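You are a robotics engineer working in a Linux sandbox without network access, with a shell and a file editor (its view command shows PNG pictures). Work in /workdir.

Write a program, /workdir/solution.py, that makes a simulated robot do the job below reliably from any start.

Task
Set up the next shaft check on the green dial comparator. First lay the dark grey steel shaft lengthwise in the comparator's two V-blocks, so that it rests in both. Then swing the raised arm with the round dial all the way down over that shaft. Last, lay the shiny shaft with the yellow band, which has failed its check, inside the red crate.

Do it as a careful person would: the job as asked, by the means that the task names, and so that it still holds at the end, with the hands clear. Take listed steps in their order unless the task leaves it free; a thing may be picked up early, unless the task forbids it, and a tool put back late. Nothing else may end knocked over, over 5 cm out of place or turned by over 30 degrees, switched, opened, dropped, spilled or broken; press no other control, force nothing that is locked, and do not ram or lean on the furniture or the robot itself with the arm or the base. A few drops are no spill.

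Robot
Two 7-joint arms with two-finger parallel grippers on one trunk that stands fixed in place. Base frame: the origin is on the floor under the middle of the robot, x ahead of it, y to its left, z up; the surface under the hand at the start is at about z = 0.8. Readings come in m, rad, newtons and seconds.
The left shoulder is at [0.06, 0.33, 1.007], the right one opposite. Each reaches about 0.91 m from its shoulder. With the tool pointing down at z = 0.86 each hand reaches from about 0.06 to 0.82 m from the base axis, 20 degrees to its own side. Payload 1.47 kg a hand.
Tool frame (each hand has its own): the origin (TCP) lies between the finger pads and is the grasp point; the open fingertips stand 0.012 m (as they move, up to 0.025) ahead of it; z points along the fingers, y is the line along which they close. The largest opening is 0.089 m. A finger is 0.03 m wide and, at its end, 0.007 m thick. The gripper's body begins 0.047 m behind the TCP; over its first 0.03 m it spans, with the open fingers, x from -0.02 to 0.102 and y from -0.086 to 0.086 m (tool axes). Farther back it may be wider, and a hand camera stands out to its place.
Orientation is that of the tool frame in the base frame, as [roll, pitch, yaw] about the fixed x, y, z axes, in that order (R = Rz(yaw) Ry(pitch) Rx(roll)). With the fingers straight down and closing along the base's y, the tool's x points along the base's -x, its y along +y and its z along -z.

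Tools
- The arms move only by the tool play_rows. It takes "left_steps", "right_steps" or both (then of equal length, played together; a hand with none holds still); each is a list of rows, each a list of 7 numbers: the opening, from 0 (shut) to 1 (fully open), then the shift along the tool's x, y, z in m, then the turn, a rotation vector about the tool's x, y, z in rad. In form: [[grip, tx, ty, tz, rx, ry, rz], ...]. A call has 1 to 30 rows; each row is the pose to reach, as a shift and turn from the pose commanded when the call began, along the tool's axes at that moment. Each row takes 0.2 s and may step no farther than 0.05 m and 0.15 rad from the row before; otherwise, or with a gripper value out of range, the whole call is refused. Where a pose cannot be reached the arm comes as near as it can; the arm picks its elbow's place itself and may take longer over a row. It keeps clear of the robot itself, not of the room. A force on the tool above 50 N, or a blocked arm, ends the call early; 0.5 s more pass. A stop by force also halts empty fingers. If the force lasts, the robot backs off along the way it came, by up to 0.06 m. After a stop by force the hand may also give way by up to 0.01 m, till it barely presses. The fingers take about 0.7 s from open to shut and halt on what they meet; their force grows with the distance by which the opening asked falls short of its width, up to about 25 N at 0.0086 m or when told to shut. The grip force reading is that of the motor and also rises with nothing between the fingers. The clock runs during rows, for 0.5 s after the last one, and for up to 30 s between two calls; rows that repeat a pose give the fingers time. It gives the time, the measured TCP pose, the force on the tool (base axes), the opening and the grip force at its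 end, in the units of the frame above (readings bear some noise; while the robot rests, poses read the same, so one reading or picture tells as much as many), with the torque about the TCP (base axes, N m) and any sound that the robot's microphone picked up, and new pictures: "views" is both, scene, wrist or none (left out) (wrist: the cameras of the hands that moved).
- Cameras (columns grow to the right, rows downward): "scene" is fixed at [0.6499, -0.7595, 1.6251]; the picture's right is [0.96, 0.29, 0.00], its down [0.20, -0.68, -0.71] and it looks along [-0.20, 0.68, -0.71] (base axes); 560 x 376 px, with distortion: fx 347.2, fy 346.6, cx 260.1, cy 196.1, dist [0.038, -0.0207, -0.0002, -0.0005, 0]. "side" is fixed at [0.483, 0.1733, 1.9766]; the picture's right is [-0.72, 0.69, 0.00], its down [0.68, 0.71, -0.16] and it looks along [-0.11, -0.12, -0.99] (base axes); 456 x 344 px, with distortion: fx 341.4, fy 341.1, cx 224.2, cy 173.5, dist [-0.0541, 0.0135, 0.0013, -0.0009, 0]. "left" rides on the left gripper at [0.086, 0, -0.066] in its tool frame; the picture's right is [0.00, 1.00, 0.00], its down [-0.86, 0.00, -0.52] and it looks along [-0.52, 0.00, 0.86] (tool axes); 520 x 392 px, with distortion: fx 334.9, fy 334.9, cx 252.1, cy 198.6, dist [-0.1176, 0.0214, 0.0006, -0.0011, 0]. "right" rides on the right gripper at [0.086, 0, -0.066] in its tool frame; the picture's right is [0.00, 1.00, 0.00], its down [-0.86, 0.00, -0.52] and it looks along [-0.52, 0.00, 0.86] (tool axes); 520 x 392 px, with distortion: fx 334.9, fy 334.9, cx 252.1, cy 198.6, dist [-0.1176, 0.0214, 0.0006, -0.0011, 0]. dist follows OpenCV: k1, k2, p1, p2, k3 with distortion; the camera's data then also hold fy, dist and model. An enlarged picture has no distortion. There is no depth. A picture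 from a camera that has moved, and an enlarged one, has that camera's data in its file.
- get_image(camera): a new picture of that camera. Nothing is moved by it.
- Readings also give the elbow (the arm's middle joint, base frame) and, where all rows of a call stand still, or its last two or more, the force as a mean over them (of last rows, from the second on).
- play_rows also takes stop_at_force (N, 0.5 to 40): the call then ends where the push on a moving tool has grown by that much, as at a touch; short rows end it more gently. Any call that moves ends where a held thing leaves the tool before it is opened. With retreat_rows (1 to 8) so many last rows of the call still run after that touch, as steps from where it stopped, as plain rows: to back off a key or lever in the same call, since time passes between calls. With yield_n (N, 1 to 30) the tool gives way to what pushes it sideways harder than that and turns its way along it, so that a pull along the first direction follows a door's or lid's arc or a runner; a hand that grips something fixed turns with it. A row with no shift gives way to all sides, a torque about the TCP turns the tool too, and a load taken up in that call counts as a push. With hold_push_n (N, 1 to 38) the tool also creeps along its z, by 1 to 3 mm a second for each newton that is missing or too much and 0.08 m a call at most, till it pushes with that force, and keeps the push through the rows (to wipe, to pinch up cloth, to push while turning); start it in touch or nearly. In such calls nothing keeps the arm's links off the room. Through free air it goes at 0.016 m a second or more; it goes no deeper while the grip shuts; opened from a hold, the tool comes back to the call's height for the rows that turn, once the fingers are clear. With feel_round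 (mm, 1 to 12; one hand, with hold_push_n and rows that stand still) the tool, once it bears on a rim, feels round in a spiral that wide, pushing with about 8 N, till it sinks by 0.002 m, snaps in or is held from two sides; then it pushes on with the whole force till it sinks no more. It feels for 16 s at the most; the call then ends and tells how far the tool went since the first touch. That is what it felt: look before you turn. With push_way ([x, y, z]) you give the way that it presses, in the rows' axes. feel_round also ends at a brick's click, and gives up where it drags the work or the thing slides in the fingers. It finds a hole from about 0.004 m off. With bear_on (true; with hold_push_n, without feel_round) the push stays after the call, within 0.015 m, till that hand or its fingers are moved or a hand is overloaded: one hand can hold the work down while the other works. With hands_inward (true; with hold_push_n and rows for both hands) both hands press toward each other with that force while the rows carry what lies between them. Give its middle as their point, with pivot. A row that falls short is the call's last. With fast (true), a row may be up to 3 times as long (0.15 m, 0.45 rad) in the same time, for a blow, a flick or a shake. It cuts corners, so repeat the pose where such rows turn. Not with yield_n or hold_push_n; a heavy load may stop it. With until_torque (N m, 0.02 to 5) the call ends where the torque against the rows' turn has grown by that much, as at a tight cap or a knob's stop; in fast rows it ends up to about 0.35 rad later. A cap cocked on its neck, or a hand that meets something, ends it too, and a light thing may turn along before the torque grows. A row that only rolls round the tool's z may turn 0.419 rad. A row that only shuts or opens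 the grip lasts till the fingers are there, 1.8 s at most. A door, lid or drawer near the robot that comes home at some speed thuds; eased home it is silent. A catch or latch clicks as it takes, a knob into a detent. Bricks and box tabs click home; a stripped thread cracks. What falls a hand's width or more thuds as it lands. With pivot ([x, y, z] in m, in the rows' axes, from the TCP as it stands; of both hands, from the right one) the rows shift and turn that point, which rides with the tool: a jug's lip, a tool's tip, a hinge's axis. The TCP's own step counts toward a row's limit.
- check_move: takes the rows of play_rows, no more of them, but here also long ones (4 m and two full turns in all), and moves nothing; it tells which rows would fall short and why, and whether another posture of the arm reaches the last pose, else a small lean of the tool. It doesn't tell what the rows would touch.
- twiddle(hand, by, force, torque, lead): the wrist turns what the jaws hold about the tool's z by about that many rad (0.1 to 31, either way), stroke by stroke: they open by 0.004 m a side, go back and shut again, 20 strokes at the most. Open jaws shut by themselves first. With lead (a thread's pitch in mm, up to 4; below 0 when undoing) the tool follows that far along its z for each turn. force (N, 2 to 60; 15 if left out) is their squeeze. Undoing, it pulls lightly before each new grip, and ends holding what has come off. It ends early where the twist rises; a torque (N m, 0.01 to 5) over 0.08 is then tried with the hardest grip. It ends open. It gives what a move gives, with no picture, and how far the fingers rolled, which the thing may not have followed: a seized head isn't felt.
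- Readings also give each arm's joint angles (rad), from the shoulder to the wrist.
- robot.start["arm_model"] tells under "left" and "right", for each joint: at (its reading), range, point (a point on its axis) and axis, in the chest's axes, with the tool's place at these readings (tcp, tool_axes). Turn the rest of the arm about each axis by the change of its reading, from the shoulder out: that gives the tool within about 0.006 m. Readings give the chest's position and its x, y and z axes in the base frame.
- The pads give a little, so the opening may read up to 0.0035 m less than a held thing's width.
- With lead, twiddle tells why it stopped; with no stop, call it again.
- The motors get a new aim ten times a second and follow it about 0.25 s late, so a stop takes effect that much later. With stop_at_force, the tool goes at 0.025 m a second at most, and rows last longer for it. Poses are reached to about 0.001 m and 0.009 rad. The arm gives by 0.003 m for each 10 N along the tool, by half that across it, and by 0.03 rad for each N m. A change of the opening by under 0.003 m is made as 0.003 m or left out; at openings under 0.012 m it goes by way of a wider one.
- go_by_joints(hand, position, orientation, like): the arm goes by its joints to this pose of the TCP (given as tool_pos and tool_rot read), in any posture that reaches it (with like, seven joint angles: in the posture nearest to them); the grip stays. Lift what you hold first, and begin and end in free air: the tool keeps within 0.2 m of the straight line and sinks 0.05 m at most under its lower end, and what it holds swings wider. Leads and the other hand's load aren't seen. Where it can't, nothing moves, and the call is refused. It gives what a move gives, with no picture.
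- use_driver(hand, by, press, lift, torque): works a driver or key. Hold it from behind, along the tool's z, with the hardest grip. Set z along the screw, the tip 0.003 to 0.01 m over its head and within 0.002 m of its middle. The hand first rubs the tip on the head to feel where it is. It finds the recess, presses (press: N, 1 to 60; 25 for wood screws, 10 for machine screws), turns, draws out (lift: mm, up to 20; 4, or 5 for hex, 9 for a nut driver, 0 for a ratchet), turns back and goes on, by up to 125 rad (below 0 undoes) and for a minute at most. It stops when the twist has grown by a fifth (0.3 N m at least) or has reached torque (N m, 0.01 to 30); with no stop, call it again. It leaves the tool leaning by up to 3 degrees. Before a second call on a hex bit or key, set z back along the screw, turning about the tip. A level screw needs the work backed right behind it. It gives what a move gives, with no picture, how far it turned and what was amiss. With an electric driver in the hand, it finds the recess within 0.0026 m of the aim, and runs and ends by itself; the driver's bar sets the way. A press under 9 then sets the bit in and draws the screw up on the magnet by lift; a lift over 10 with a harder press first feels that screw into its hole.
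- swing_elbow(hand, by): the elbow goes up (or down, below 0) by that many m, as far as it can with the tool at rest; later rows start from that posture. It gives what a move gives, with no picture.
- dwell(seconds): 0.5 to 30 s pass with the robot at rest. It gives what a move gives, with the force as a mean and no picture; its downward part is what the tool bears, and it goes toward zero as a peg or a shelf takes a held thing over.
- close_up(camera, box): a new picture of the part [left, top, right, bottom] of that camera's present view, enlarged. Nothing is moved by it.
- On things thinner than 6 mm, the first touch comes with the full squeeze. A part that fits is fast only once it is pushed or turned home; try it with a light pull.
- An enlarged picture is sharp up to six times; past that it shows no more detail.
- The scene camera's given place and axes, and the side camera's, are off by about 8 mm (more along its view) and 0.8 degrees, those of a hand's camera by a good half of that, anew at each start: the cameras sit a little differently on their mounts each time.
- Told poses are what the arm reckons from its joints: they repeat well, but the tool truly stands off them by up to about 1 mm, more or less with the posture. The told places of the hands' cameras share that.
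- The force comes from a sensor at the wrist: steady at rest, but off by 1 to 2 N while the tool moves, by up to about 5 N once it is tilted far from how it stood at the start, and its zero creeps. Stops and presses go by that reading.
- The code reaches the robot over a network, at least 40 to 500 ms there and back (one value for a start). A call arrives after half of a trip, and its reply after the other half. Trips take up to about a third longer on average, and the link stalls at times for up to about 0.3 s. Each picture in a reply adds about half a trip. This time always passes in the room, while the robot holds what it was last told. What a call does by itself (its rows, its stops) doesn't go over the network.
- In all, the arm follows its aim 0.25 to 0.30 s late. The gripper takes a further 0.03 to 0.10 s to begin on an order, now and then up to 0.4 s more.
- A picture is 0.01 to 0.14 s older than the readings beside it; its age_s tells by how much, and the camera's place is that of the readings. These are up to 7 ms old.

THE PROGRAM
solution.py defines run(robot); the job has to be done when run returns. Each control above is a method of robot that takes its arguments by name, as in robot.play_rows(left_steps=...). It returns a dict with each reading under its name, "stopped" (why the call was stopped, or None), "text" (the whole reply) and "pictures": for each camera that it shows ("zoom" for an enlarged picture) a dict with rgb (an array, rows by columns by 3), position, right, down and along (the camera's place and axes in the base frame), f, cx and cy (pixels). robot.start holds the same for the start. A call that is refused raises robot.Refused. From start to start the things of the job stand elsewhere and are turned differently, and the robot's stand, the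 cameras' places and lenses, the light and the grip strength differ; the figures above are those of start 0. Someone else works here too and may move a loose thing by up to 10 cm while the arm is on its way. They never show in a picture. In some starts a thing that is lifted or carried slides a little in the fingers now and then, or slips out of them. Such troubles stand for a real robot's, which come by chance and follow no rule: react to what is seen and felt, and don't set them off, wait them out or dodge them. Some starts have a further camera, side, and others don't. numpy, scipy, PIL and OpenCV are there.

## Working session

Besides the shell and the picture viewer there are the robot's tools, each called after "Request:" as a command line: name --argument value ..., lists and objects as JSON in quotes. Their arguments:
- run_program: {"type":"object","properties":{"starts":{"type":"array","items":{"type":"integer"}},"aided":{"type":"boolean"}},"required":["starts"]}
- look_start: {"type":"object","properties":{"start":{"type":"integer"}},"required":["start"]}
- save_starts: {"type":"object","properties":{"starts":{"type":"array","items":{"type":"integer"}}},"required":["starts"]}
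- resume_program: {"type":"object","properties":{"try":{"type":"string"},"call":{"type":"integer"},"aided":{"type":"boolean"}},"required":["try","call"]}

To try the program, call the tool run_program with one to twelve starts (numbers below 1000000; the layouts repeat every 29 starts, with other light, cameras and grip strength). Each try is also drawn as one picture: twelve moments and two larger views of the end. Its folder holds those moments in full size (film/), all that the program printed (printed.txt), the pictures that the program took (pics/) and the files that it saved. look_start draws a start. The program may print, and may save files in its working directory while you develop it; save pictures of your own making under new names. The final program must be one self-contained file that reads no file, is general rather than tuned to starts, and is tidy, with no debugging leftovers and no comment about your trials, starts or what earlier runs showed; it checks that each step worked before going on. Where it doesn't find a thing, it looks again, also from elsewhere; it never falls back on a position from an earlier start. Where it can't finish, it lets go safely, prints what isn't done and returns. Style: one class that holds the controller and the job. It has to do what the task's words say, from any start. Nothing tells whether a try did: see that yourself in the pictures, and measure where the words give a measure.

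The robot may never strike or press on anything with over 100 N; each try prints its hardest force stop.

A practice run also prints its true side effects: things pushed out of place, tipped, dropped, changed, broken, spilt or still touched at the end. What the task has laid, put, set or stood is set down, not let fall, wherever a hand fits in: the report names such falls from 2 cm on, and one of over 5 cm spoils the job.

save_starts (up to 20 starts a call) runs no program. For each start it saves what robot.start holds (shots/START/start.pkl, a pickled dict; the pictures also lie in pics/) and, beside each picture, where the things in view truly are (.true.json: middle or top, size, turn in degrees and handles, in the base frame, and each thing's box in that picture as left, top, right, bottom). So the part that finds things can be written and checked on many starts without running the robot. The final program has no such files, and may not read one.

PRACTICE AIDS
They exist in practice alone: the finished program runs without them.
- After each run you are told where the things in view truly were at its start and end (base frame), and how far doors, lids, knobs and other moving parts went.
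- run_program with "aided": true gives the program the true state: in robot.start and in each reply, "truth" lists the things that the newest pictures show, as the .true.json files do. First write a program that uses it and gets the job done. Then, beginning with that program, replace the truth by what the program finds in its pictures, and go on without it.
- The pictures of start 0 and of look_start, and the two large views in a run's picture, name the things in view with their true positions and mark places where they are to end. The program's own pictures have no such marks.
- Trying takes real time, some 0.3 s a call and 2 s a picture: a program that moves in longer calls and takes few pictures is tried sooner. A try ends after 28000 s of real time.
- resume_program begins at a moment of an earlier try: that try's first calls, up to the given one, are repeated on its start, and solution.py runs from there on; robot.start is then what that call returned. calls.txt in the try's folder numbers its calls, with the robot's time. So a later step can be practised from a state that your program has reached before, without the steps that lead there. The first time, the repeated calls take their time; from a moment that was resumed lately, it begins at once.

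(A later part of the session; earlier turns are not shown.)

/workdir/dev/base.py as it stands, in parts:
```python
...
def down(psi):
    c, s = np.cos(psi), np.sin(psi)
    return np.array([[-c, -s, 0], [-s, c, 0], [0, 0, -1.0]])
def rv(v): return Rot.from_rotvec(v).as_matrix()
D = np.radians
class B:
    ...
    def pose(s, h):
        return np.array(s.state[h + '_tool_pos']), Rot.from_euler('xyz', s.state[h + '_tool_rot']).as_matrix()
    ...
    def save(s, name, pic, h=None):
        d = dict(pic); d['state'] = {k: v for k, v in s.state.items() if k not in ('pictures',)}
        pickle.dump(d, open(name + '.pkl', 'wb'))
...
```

View /workdir/dev/o.png

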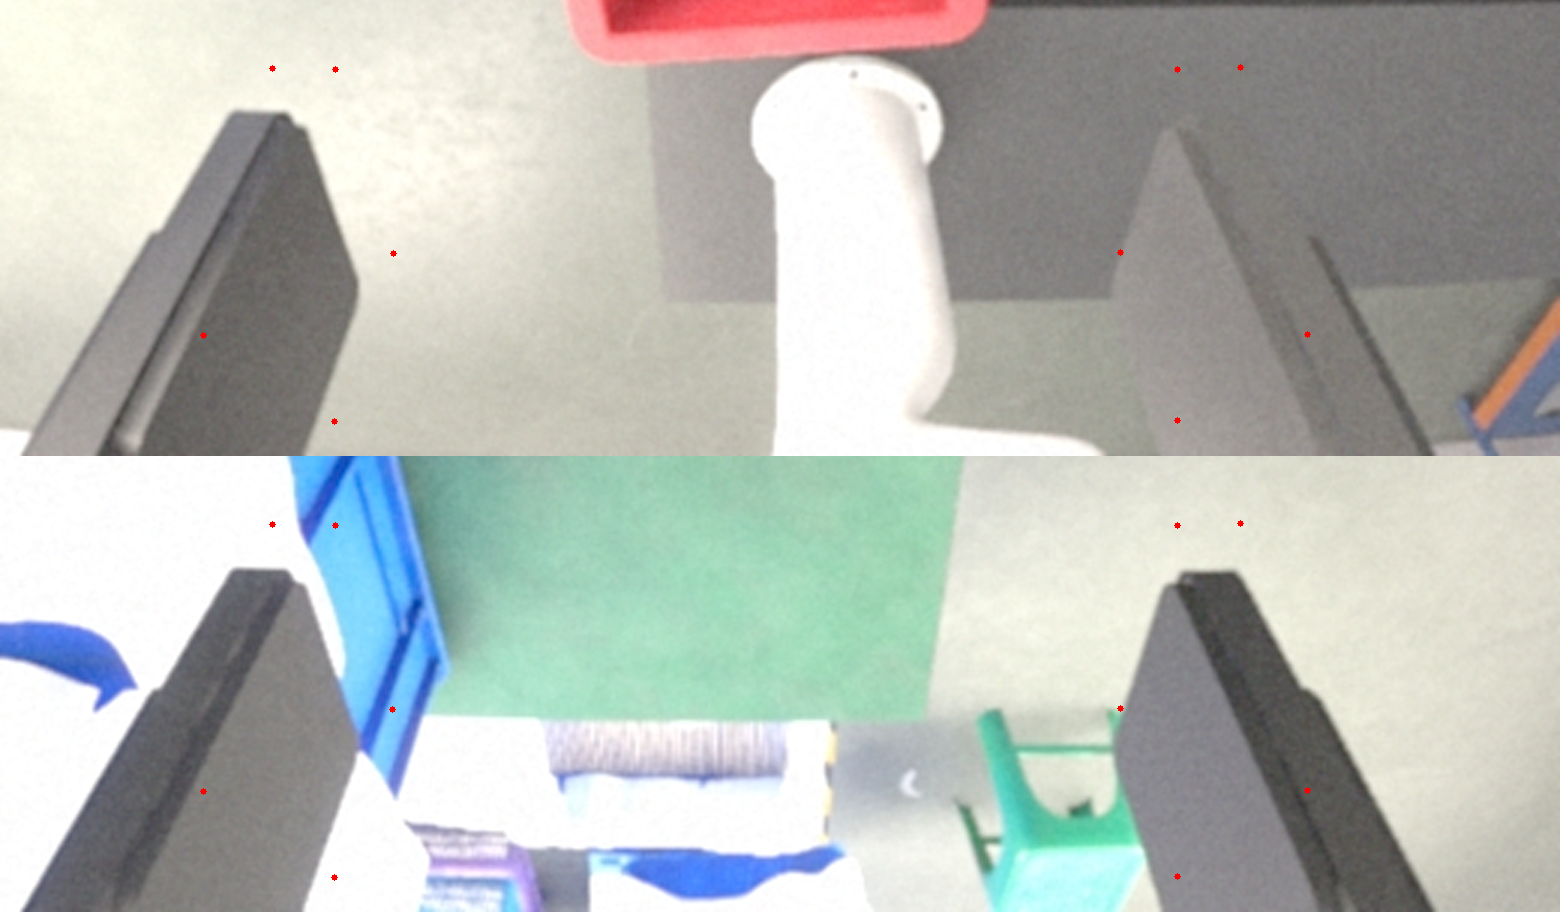

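```bash
cd /workdir; cat > dev/e2.py <<'E'
SH = {'left': np.array([0.06, 0.33, 1.007]), 'right': np.array([0.06, -0.33, 1.007])}
SG = {'left': 1, 'right': -1}
def att(a): return down(a[0]) @ rv([a[1], 0, 0]) @ rv([0, a[2], 0])
class A(B):
    def __init__(s, robot):
        super().__init__(robot); s.a = {'left': np.zeros(3), 'right': np.zeros(3)}; s.T = {}; s.upd(robot.start)
    def upd(s, rep):
        for t in rep.get('truth') or []: s.T[t['name']] = t
        return super().upd(rep)
    def go(s, h, *way, grip=None, step=0.035, turn=0.13, **kw):
        if grip is not None: s.grip[h] = grip / 0.089
        cur = np.r_[s.pose(h)[0], s.a[h]]; pts = []
        for w in way:
            w = np.r_[w, cur[len(w):]]
            n = max(1, int(np.ceil(max(np.linalg.norm((w - cur)[:3]) / step, np.abs((w - cur)[3:]).sum() / turn))))
            pts += [cur + (w - cur) * k / n for k in range(1, n + 1)]; cur = w
        pts = pts or [cur]
        for i in range(0, len(pts), 22):
            p0, R0 = s.pose(h)
            rows = [[s.grip[h], *(R0.T @ (q[:3] - p0)), *Rot.from_matrix(R0.T @ att(q[3:])).as_rotvec()] for q in pts[i:i + 22]]
            if not way: rows = [[s.grip[h]] + [0] * 6]
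            rep = s.upd(s.r.play_rows(**{h + '_steps': [[float(x) for x in r] for r in rows]}, **kw))
            s.a[h] = pts[i:i + 22][-1][3:]
            if rep['stopped']: print('  STOP', rep['stopped']); break
        p1, R1 = s.pose(h); st = s.state
        extra = [l for l in rep['text'].split('\n') if not l.startswith(('left_', 'right_', 'chest', 'clock')) and 'joints allow' not in l]
        print(' ', h[0], p1, 'e', np.round((p1 - cur[:3]) * 1e3, 1), round(Rot.from_matrix(R1 @ att(cur[3:]).T).magnitude(), 3), 'q7', st[h + '_joint angles'][6], 'F', st[h + '_wrist_force'], st[h + '_moment'], 'w', st[h + '_grip_width'], st[h + '_gripper_force'], 't', st['clock'], extra or '')
        return rep
    def wrap(s, h, p, psi, period=2 * np.pi, near=None):
        az = np.arctan2(*(p[:2] - SH[h][:2])[::-1]); near = s.a[h][0] if near is None else near
        c = [psi + k * period for k in range(-5, 6)]
        c = [x for x in c if 0.3 < SG[h] * (x - az) < 2 * np.pi - 0.5]
        return min(c, key=lambda x: abs(x - near))
    def pic(s, h, tag):
        s.n += 1; rep = s.upd(s.r.get_image(camera=h)); s.state['T'] = dict(s.T); s.save(f'{s.n:02d}_{tag}', rep['pictures'][h])
    def show(s, name):
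        t = s.T[name]; print('   ', name, {k: t[k] for k in ('centre', 'top', 'yaw', 'tilt', 'now') if k in t})
    def pick(s, h, name, near=None):
        for k in range(3):
            t = s.T[name]; c = np.array(t['centre']); psi = s.wrap(h, c, D(t['yaw']), np.pi, near)
            u = np.array([np.cos(psi), np.sin(psi), 0])
            s.go(h, np.r_[(c - 0.07 * u)[:2], max(1.0, s.pose(h)[0][2] - 0.1), psi, 0, 0], np.r_[(c - 0.07 * u)[:2], 0.94], grip=0.089)
            s.pic(h, 'hover'); s.show(name)
            if np.linalg.norm(c - s.T[name]['centre']) > 0.004: continue
            s.go(h, np.r_[c[:2], 0.88], np.r_[c[:2], 0.84], grip=0.036)
            s.pic(h, 'low'); s.show(name)
            if np.linalg.norm(c - s.T[name]['centre']) > 0.004: continue
            s.go(h, np.r_[c[:2], 0.83])
            s.go(h, np.r_[c[:2], 0.818], step=0.001, stop_at_force=3)
            s.go(h, s.pose(h)[0] + [0, 0, 0.0012])
            s.go(h, grip=0)
            s.pic(h, 'shut')
            s.go(h, np.r_[c[:2], 0.93], step=0.02)
            s.pic(h, 'held'); s.show(name)
            return
def run(robot):
    s = A(robot); h = 'right'
    s.go('left', [0.3, 0.3, 1.2, 0, 0, 0.1]); s.pic('left', 'surveyL')
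    s.go(h, [0.3, -0.2, 1.2, 0, 0, 0.1]); s.pic(h, 'surveyR')
    V = np.array(s.T['V-blocks of the comparator']['top']); V[2] = 0.8
    s.go(h, [*(V + [-0.07, 0, 0.27]), 0, 0, -0.15]); s.pic(h, 'comp')
    DK, YL = 'dark steel shaft', 'yellow-marked steel shaft'
    s.pick(h, DK, D(-225))
    psi = D(-270); lean = D(35)
    def at(pt, lean, ahead): return np.r_[V + pt - att([psi, lean, 0])[:, 2] * ahead, psi, lean, 0]
    s.go(h, at([-0.16, 0, 0.11], 0, .02), at([-0.1, 0, 0.09], lean, .02), at([0, 0, 0.085], lean, .02))
    s.pic(h, 'overV'); s.show(DK)
    s.go(h, at([0, 0, 0.067], lean, .02), step=0.006)
    s.go(h, at([0, 0, 0.05], lean, .02), step=0.001, stop_at_force=3)
    s.pic(h, 'inV'); s.show(DK)
    s.go(h, grip=0.026)
    s.go(h, at([0, 0, 0.059], lean, .10))
    s.pic(h, 'released'); s.show(DK)
    def hd(a): return np.array([0.085 - 0.067 * np.cos(a), -0.063, 0.1 + 0.067 * np.sin(a)])
    ln = lambda a: D(45) - a / 3
    a = D(75)
    s.go(h, at([-0.08, -0.063, 0.22], ln(a), 0), at(hd(a), ln(a), 0.08), grip=0.04)
    s.pic(h, 'prehandle')
    s.go(h, at(hd(a), ln(a), 0.04))
    s.go(h, at(hd(a), ln(a), 0.012), stop_at_force=6)
    s.pic(h, 'handle')
    s.go(h, grip=0.013)
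    for a0, a1 in [(75, 50), (50, 25), (25, 8)]:
        s.go(h, *[at(hd(a), ln(a), 0.012) for a in D(np.linspace(a0, a1, 8)[1:])]); s.pic(h, 'swing'); s.show('dial arm')
    s.go(h, *[at(hd(a), ln(a), 0.012) for a in D(np.linspace(8, -6, 15)[1:])], stop_at_force=5); s.pic(h, 'swing'); s.show('dial arm')
    s.go(h, grip=0.028)
    s.go(h, at(hd(0), ln(0), 0.1))
    s.pic(h, 'closed'); s.show('dial arm'); s.show(DK)
    s.go(h, at([-0.17, -0.063, 0.22], 0, 0))
    K = s.T['red reject crate']; k = np.array(K['top'])
    if np.linalg.norm((k - SH[h])[:2]) > 0.68:
        s.go(h, [0.25, -0.58, 1.15, D(-270), 0, 0]); h = 'left'
    else: s.go('left', [0.25, 0.58, 1.15, D(90), 0, 0])
    s.pick(h, YL, SG[h] * np.pi)
    psi = s.wrap(h, k, D(K['yaw'] + 22), np.pi)
    s.go(h, [*k[:2], 0.93, psi]); s.pic(h, 'overK'); s.show(YL); s.show('red reject crate')
    s.go(h, [*k[:2], 0.85], stop_at_force=3)
    s.go(h, [*k[:2], 0.825], stop_at_force=3, step=0.001)
    s.pic(h, 'inK'); s.show(YL)
    s.go(h, s.pose(h)[0] + [0, 0, 0.001])
    s.go(h, grip=0.026)
    s.go(h, [*k[:2], 1.05]); s.pic(h, 'end'); s.show(YL)
E
cat dev/base.py dev/e2.py > solution.py
```

```text
(no output)
```

Request:
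run_program --starts '[1]' --aided true

```text
start 1: the program ran to its end; ended at 91 s after 65 calls; force stops 0; side effects: none; picture: runs/005_start1/film.png
truly, at the start (base frame, m): dark steel shaft middle [0.492, -0.108, 0.805], turned -79.0 degrees; V-blocks of the comparator top [0.625, -0.08, 0.852], turned -90.0 degrees; dial arm middle [0.716, -0.084, 0.976], turned to 75.0 degrees (shut 0.0, open 100.0); yellow-marked steel shaft middle [0.394, -0.09, 0.805], turned 102.0 degrees; red reject crate top [0.355, 0.25, 0.814], turned -100.0 degrees; dial plunger middle [0.663, -0.08, 0.975], slid to -0.0 (shut 0.0, open 0.008); reject crate middle [0.355, 0.25, 0.837], turned -100.0 degrees; 8 mm GO ring gauge middle [0.585, 0.115, 0.805], turned -103.0 degrees; 10 mm GO ring gauge middle [0.585, 0.195, 0.805], turned -78.0 degrees
truly, at the end (base frame, m): dark steel shaft middle [0.625, -0.081, 0.857], turned -90.0 degrees; V-blocks of the comparator top [0.625, -0.08, 0.852], turned -90.0 degrees; dial arm middle [0.638, -0.084, 0.925], turned to -0.0 degrees (shut 0.0, open 100.0); yellow-marked steel shaft middle [0.355, 0.25, 0.819], turned 102.0 degrees; red reject crate top [0.355, 0.25, 0.814], turned -100.0 degrees; reject crate middle [0.355, 0.25, 0.837], turned -100.0 degrees; 10 mm GO ring gauge middle [0.585, 0.195, 0.805], turned -78.0 degrees; 8 mm GO ring gauge middle [0.585, 0.115, 0.805], turned -103.0 degrees; steel shaft middle [0.701, 0.344, 0.805], turned 180.0 degrees; steel shaft middle [0.697, 0.375, 0.805], turned 180.0 degrees; steel shaft middle [0.709, 0.354, 0.805], turned 180.0 degrees; lid of the gauge case middle [0.729, 0.15, 0.824], turned to -0.0 degrees (shut 0.0, open 105.0); steel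 shaft middle [0.698, 0.395, 0.805], turned 180.0 degrees
truly, parts that move: dial arm turns from 0 (shut) to 100 (open) degrees: 75 at the start, -0 to 75.8 on the way, -0 at the end; dial plunger slides from 0 (shut) to 8 (open) mm: -0 at the start, -0 to 2.5 on the way, 2.5 at the end; lid of the gauge case turns from 0 (shut) to 105 (open) degrees: -0 at the start, -0 to -0 on the way, -0 at the end; sliding jaw of the caliper slides from 0 (shut) to 130 (open) mm: 20 at the start, 20 to 20 on the way, 20 at the end; dial needle turns from 0 (shut) to 576 (open) degrees: -0.1 at the start, -0.1 to 180.4 on the way, 180.4 at the end
l shaft {'centre': [0.394, -0.09, 0.805], 'yaw': 102.0, 'tilt': 0}
  r [ 0.3934 -0.0901  0.8305] e [-0.6 -0.1  0.5] 0.006 q7 1.375 F [-0.1, -0.3, 0.4] [0.06, -0.03, 0.0] w 0.0355 0.1 t 68.2 
  STOP stopped in row 9 (right hand): the force on the tool changed by as much as was asked; the commanded pose now lies on the row's line, as far along as the tool got
  r [ 0.3947 -0.0899  0.8243] e [0.7 0.1 6.3] 0.004 q7 1.377 F [0.1, -0.5, 0.7] [-0.01, 0.01, 0.01] w 0.036 0.1 t 70.8 ["stopped in row 9 (right hand): the force on the tool changed by as much as was asked; the commanded pose now lies on the row's line, as far along as the tool got"]
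  r [ 0.3946 -0.0899  0.8251] e [-0.1  0.  -0.4] 0.004 q7 1.377 F [0.0, -0.2, 0.1] [0.04, 0.0, 0.0] w 0.0355 0.1 t 71.7 
  r [ 0.3945 -0.09    0.8251] e [-0.1 -0.1  0. ] 0.002 q7 1.377 F [-0.7, -0.4, 0.4] [0.03, 0.0, 0.0] w 0.0091 28.1 t 73.0 
  r [ 0.3942 -0.0903  0.931 ] e [ 0.2 -0.3  1. ] 0.008 q7 1.442 F [0.0, -0.2, -1.2] [0.03, 0.0, 0.0] w 0.0091 28.1 t 75.2 
    yellow-marked steel shaft {'centre': [0.395, -0.09, 0.911], 'yaw': 102.0, 'tilt': 2}
  r [0.3556 0.2514 0.9293] e [ 0.6  1.4 -0.7] 0.008 q7 2.08 F [0.2, -0.3, -0.7] [0.06, 0.01, 0.01] w 0.0091 27.7 t 78.1 
    yellow-marked steel shaft {'centre': [0.356, 0.252, 0.908], 'yaw': 102.0, 'tilt': 2}
    red reject crate {'top': [0.355, 0.25, 0.814], 'yaw': -100.0}
  r [0.3544 0.2498 0.8497] e [-0.6 -0.2 -0.3] 0.009 q7 2.023 F [0.2, 0.2, -0.7] [-0.01, 0.03, -0.01] w 0.0091 28.0 t 82.4 
  STOP stopped in row 15 (right hand): the force on the tool changed by as much as was asked; the commanded pose now lies on the row's line, as far along as the tool got
  r [0.3546 0.2496 0.839 ] e [-0.4 -0.4 14. ] 0.007 q7 2.025 F [-0.1, -0.3, 0.8] [-0.03, -0.02, -0.01] w 0.0091 28.2 t 86.0 ["stopped in row 15 (right hand): the force on the tool changed by as much as was asked; the commanded pose now lies on the row's line, as far along as the tool got"]
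    yellow-marked steel shaft {'centre': [0.355, 0.25, 0.819], 'yaw': 102.0, 'tilt': 2}
  r [0.3546 0.2491 0.8395] e [ 0.  -0.5 -0.5] 0.004 q7 2.021 F [-0.2, -0.4, -0.9] [0.05, -0.03, 0.01] w 0.0091 28.2 t 87.2 
  r [0.3545 0.2494 0.8398] e [-0.1  0.3  0.3] 0.009 q7 2.023 F [0.0, -0.5, 0.3] [0.08, 0.0, 0.0] w 0.0259 0.1 t 88.3 
  r [0.3559 0.25   1.0496] e [ 0.9  0.  -0.4] 0.004 q7 2.229 F [0.1, -0.6, 0.2] [0.08, 0.03, -0.01] w 0.0259 0.1 t 90.5 
    yellow-marked steel shaft {'centre': [0.355, 0.25, 0.819], 'yaw': 102.0, 'tilt': 2}
```

```bash
cd /workdir; sed 's/\["stopped.*//; s/; the commanded.*//' runs/005_start1/printed.txt | head -48 | cut -c1-190
```

```text
  l [0.2998 0.3003 1.1996] e [-0.2  0.3 -0.4] 0.002 q7 -2.834 F [0.5, 0.1, -0.8] [-0.03, 0.08, 0.01] w 0.0888 0.0 t 2.1 
  r [ 0.2998 -0.1995  1.1998] e [-0.2  0.5 -0.2] 0.008 q7 -2.36 F [-0.1, 0.2, -0.2] [-0.03, 0.0, 0.0] w 0.0888 0.0 t 3.4 
  r [ 0.5546 -0.0816  1.0698] e [-0.4 -1.6 -0.2] 0.006 q7 -2.717 F [-0.1, 0.0, 0.1] [-0.01, -0.01, 0.0] w 0.0888 0.1 t 7.0 
  r [ 0.5055 -0.1768  0.9403] e [ 0.1 -0.1  0.3] 0.003 q7 1.288 F [-0.1, 0.1, 0.0] [-0.01, 0.0, 0.01] w 0.0888 0.1 t 16.4 
    dark steel shaft {'centre': [0.492, -0.108, 0.805], 'yaw': -79.0, 'tilt': 0}
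  r [ 0.4929 -0.1084  0.8389] e [ 0.9 -0.4 -1.1] 0.006 q7 1.307 F [-0.2, 0.1, 0.3] [-0.01, -0.03, 0.01] w 0.0355 0.0 t 19.2 
    dark steel shaft {'centre': [0.492, -0.108, 0.805], 'yaw': -79.0, 'tilt': 0}
  r [ 0.4918 -0.1081  0.8307] e [-0.2 -0.1  0.7] 0.005 q7 1.309 F [0.2, 0.1, 0.4] [-0.01, 0.02, 0.01] w 0.0355 0.0 t 20.3 
  STOP stopped in row 8 (right hand): the force on the tool changed by as much as was asked
  r [ 0.4919 -0.1073  0.8242] e [-0.1  0.7  6.2] 0.003 q7 1.302 F [-0.1, -0.2, 0.6] [0.02, 0.01, 0.01] w 0.0355 0.0 t 22.7 
  r [ 0.4919 -0.1077  0.825 ] e [ 0.  -0.4 -0.4] 0.009 q7 1.29 F [-0.1, 0.1, 0.2] [-0.01, -0.01, 0.01] w 0.0355 0.1 t 23.6 
  r [ 0.4918 -0.1076  0.8251] e [-0.1  0.1  0.1] 0.01 q7 1.29 F [0.1, 0.0, 0.3] [0.01, 0.0, 0.02] w 0.0099 27.6 t 24.9 
  r [ 0.4923 -0.1083  0.9303] e [ 0.3 -0.3  0.3] 0.004 q7 1.421 F [-0.3, 0.1, -1.3] [-0.02, -0.04, 0.0] w 0.0099 27.5 t 27.1 
    dark steel shaft {'centre': [0.493, -0.109, 0.91], 'yaw': -79.0, 'tilt': 1}
  r [ 0.6135 -0.0794  0.9001] e [-0.   0.6 -1.3] 0.005 q7 1.436 F [-0.2, 0.3, -1.3] [-0.02, 0.0, -0.01] w 0.0099 27.8 t 30.1 
    dark steel shaft {'centre': [0.626, -0.081, 0.884], 'yaw': -90.0, 'tilt': 36}
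  r [ 0.6133 -0.0805  0.8837] e [-0.2 -0.5  0.3] 0.007 q7 1.403 F [-0.1, -0.4, -1.3] [0.04, 0.02, 0.04] w 0.0099 27.4 t 31.6 
  STOP stopped in row 11 (right hand): the force on the tool changed by as much as was asked
  r [ 0.6137 -0.0801  0.8758] e [ 0.2 -0.1  9.4] 0.005 q7 1.403 F [0.1, -0.3, -1.3] [0.03, 0.04, 0.03] w 0.0099 28.1 t 34.5 
    dark steel shaft {'centre': [0.626, -0.081, 0.86], 'yaw': -90.0, 'tilt': 36}
  r [ 0.6137 -0.0801  0.8755] e [ 0.   0.  -0.3] 0.005 q7 1.4 F [0.0, -0.3, 0.2] [0.04, 0.03, 0.02] w 0.0259 0.2 t 35.9 
  r [ 0.5676 -0.0803  0.9406] e [-0.  -0.3 -0.3] 0.004 q7 1.518 F [0.1, -0.2, -0.1] [0.03, 0.01, 0.02] w 0.0259 0.0 t 37.4 
    dark steel shaft {'centre': [0.625, -0.081, 0.857], 'yaw': -90.0, 'tilt': 30}
  r [ 0.6654 -0.1419  1.0401] e [0.1 1.1 0.2] 0.009 q7 1.506 F [0.2, 0.3, 0.3] [-0.02, 0.03, -0.01] w 0.04 0.2 t 39.7 
  r [ 0.6796 -0.1433  1.0025] e [ 0.6 -0.3  0.2] 0.005 q7 1.473 F [0.4, -0.1, 0.4] [0.03, 0.06, 0.02] w 0.04 0.0 t 41.1 
  r [ 0.6886 -0.1435  0.9756] e [ 0.  -0.5 -0.4] 0.005 q7 1.443 F [0.0, -0.3, 0.4] [0.04, 0.01, 0.02] w 0.04 0.0 t 42.9 
  r [ 0.6885 -0.1436  0.9758] e [-0.1 -0.1  0.2] 0.005 q7 1.443 F [0.0, -0.4, 0.4] [0.05, 0.04, 0.02] w 0.0157 6.7 t 44.3 
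  r [ 0.6604 -0.1428  0.9612] e [-0.8  0.2 -0.7] 0.003 q7 1.401 F [-0.4, -1.7, 0.2] [-0.06, -0.01, 0.06] w 0.0157 7.5 t 46.4 
    dial arm {'centre': [0.683, -0.084, 0.972], 'now': 50.2}
  r [ 0.6416 -0.1426  0.937 ] e [-0.5  0.4 -0.9] 0.005 q7 1.309 F [-1.9, -0.3, 0.0] [0.06, 0.03, -0.01] w 0.0157 6.6 t 48.8 
    dial arm {'centre': [0.656, -0.084, 0.954], 'now': 25.4}
  r [ 0.6361 -0.1424  0.9191] e [0.5 0.6 0.9] 0.003 q7 1.194 F [-0.8, 2.2, 0.1] [-0.05, 0.02, 0.08] w 0.0157 6.7 t 51.2 
    dial arm {'centre': [0.643, -0.084, 0.938], 'now': 10.4}
  STOP stopped in row 14 (right hand): the force on the tool changed by as much as was asked
  r [ 0.6352 -0.1427  0.9062] e [0.6 0.3 5. ] 0.005 q7 1.002 F [-0.8, 1.3, 0.0] [0.06, -0.02, 0.05] w 0.0157 7.0 t 55.0 
    dial arm {'centre': [0.638, -0.084, 0.925], 'now': -0.0}
  r [ 0.6346 -0.1435  0.9063] e [-0.6 -0.8  0.1] 0.009 q7 1.019 F [0.0, -0.3, -0.1] [0.03, -0.02, 0.03] w 0.0275 0.0 t 56.4 
  r [ 0.5729 -0.1435  0.971 ] e [ 0.6 -0.5  0.3] 0.007 q7 1.264 F [-0.1, -0.4, 0.2] [0.05, 0.02, 0.04] w 0.0275 0.1 t 57.7 
    dial arm {'centre': [0.638, -0.084, 0.925], 'now': -0.0}
    dark steel shaft {'centre': [0.625, -0.081, 0.857], 'yaw': -90.0, 'tilt': 30}
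  r [ 0.4549 -0.1425  1.0199] e [-0.1  0.5 -0.1] 0.007 q7 1.557 F [0.1, 0.2, 0.0] [-0.01, 0.01, 0.0] w 0.0275 0.0 t 60.1 
  l [0.2494 0.5805 1.1498] e [-0.6  0.5 -0.2] 0.004 q7 -2.114 F [0.1, 0.0, -0.3] [-0.01, 0.02, 0.0] w 0.0888 0.0 t 63.5 
  r [ 0.4082 -0.1591  0.9393] e [-0.4 -0.6 -0.7] 0.004 q7 1.292 F [-0.2, -0.4, 0.4] [0.08, -0.04, 0.0] w 0.0888 0.0 t 65.0 
    yellow-marked steel shaft {'centre': [0.394, -0.09, 0.805], 'yaw': 102.0, 'tilt': 0}
  r [ 0.3946 -0.0898  0.8401] e [0.6 0.2 0.1] 0.004 q7 1.395 F [0.0, -0.2, 0.4] [0.04, 0.0, 0.01] w 0.0355 0.0 t 67.0 
    yellow-marked steel shaft {'centre': [0.394, -0.09, 0.805], 'yaw': 102.0, 'tilt': 0}
  r [ 0.3934 -0.0901  0.8305] e [-0.6 -0.1  0.5] 0.006 q7 1.375 F [-0.1, -0.3, 0.4] [0.06, -0.03, 0.0] w 0.0355 0.1 t 68.2 
  STOP stopped in row 9 (right hand): the force on the tool changed by as much as was asked
```

View /workdir/runs/005_start1/film.png

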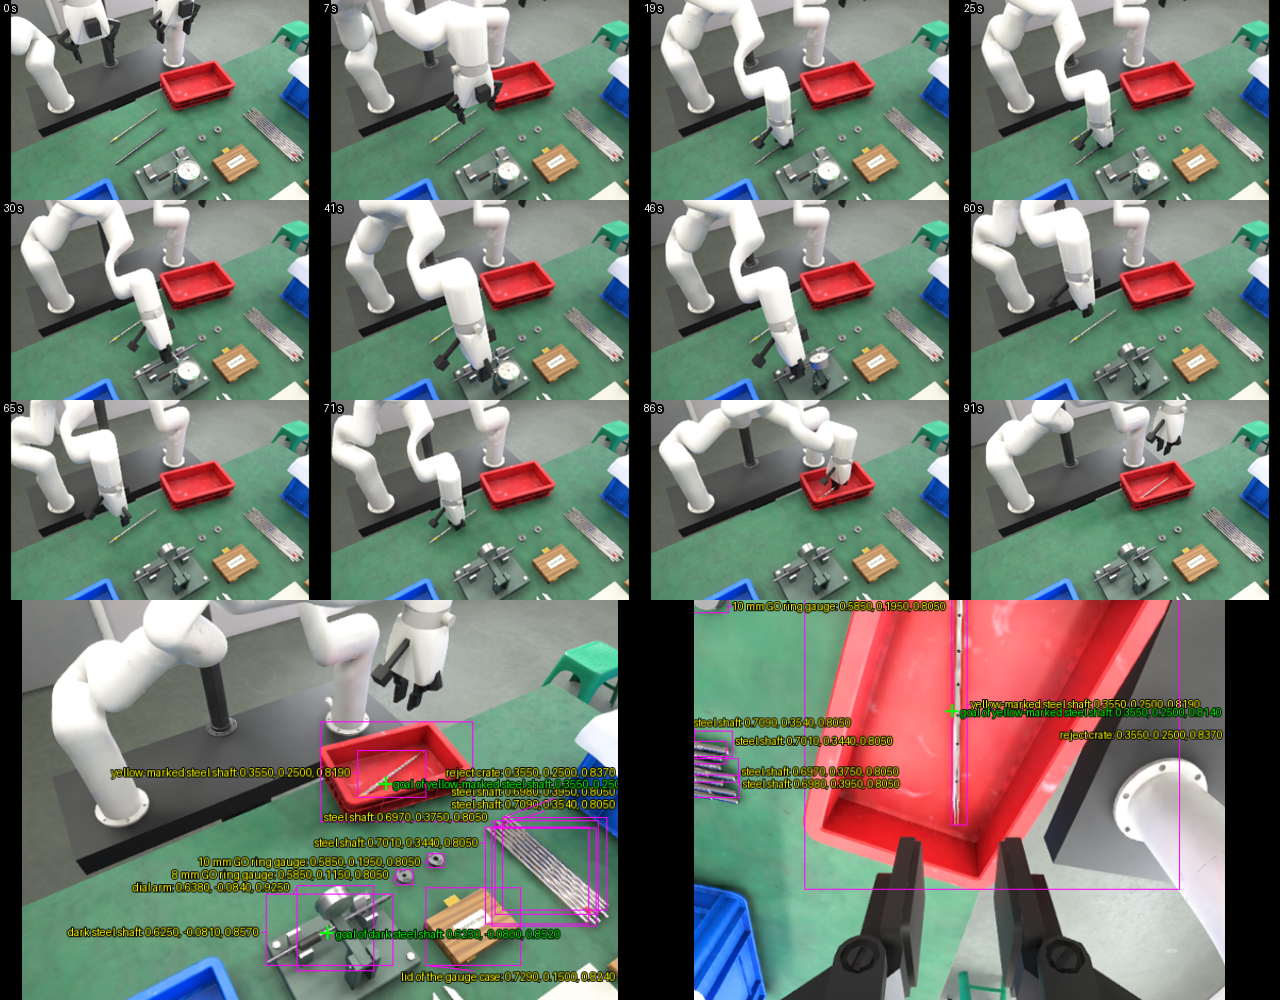

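```bash
cd /workdir; (cat dev/base.py; cat <<'E'
import builtins
def print(*a):
    with open('log.txt', 'a') as f: builtins.print(*a, file=f)
E
cat dev/e2.py) > solution.py
```

```text
(no output)
```

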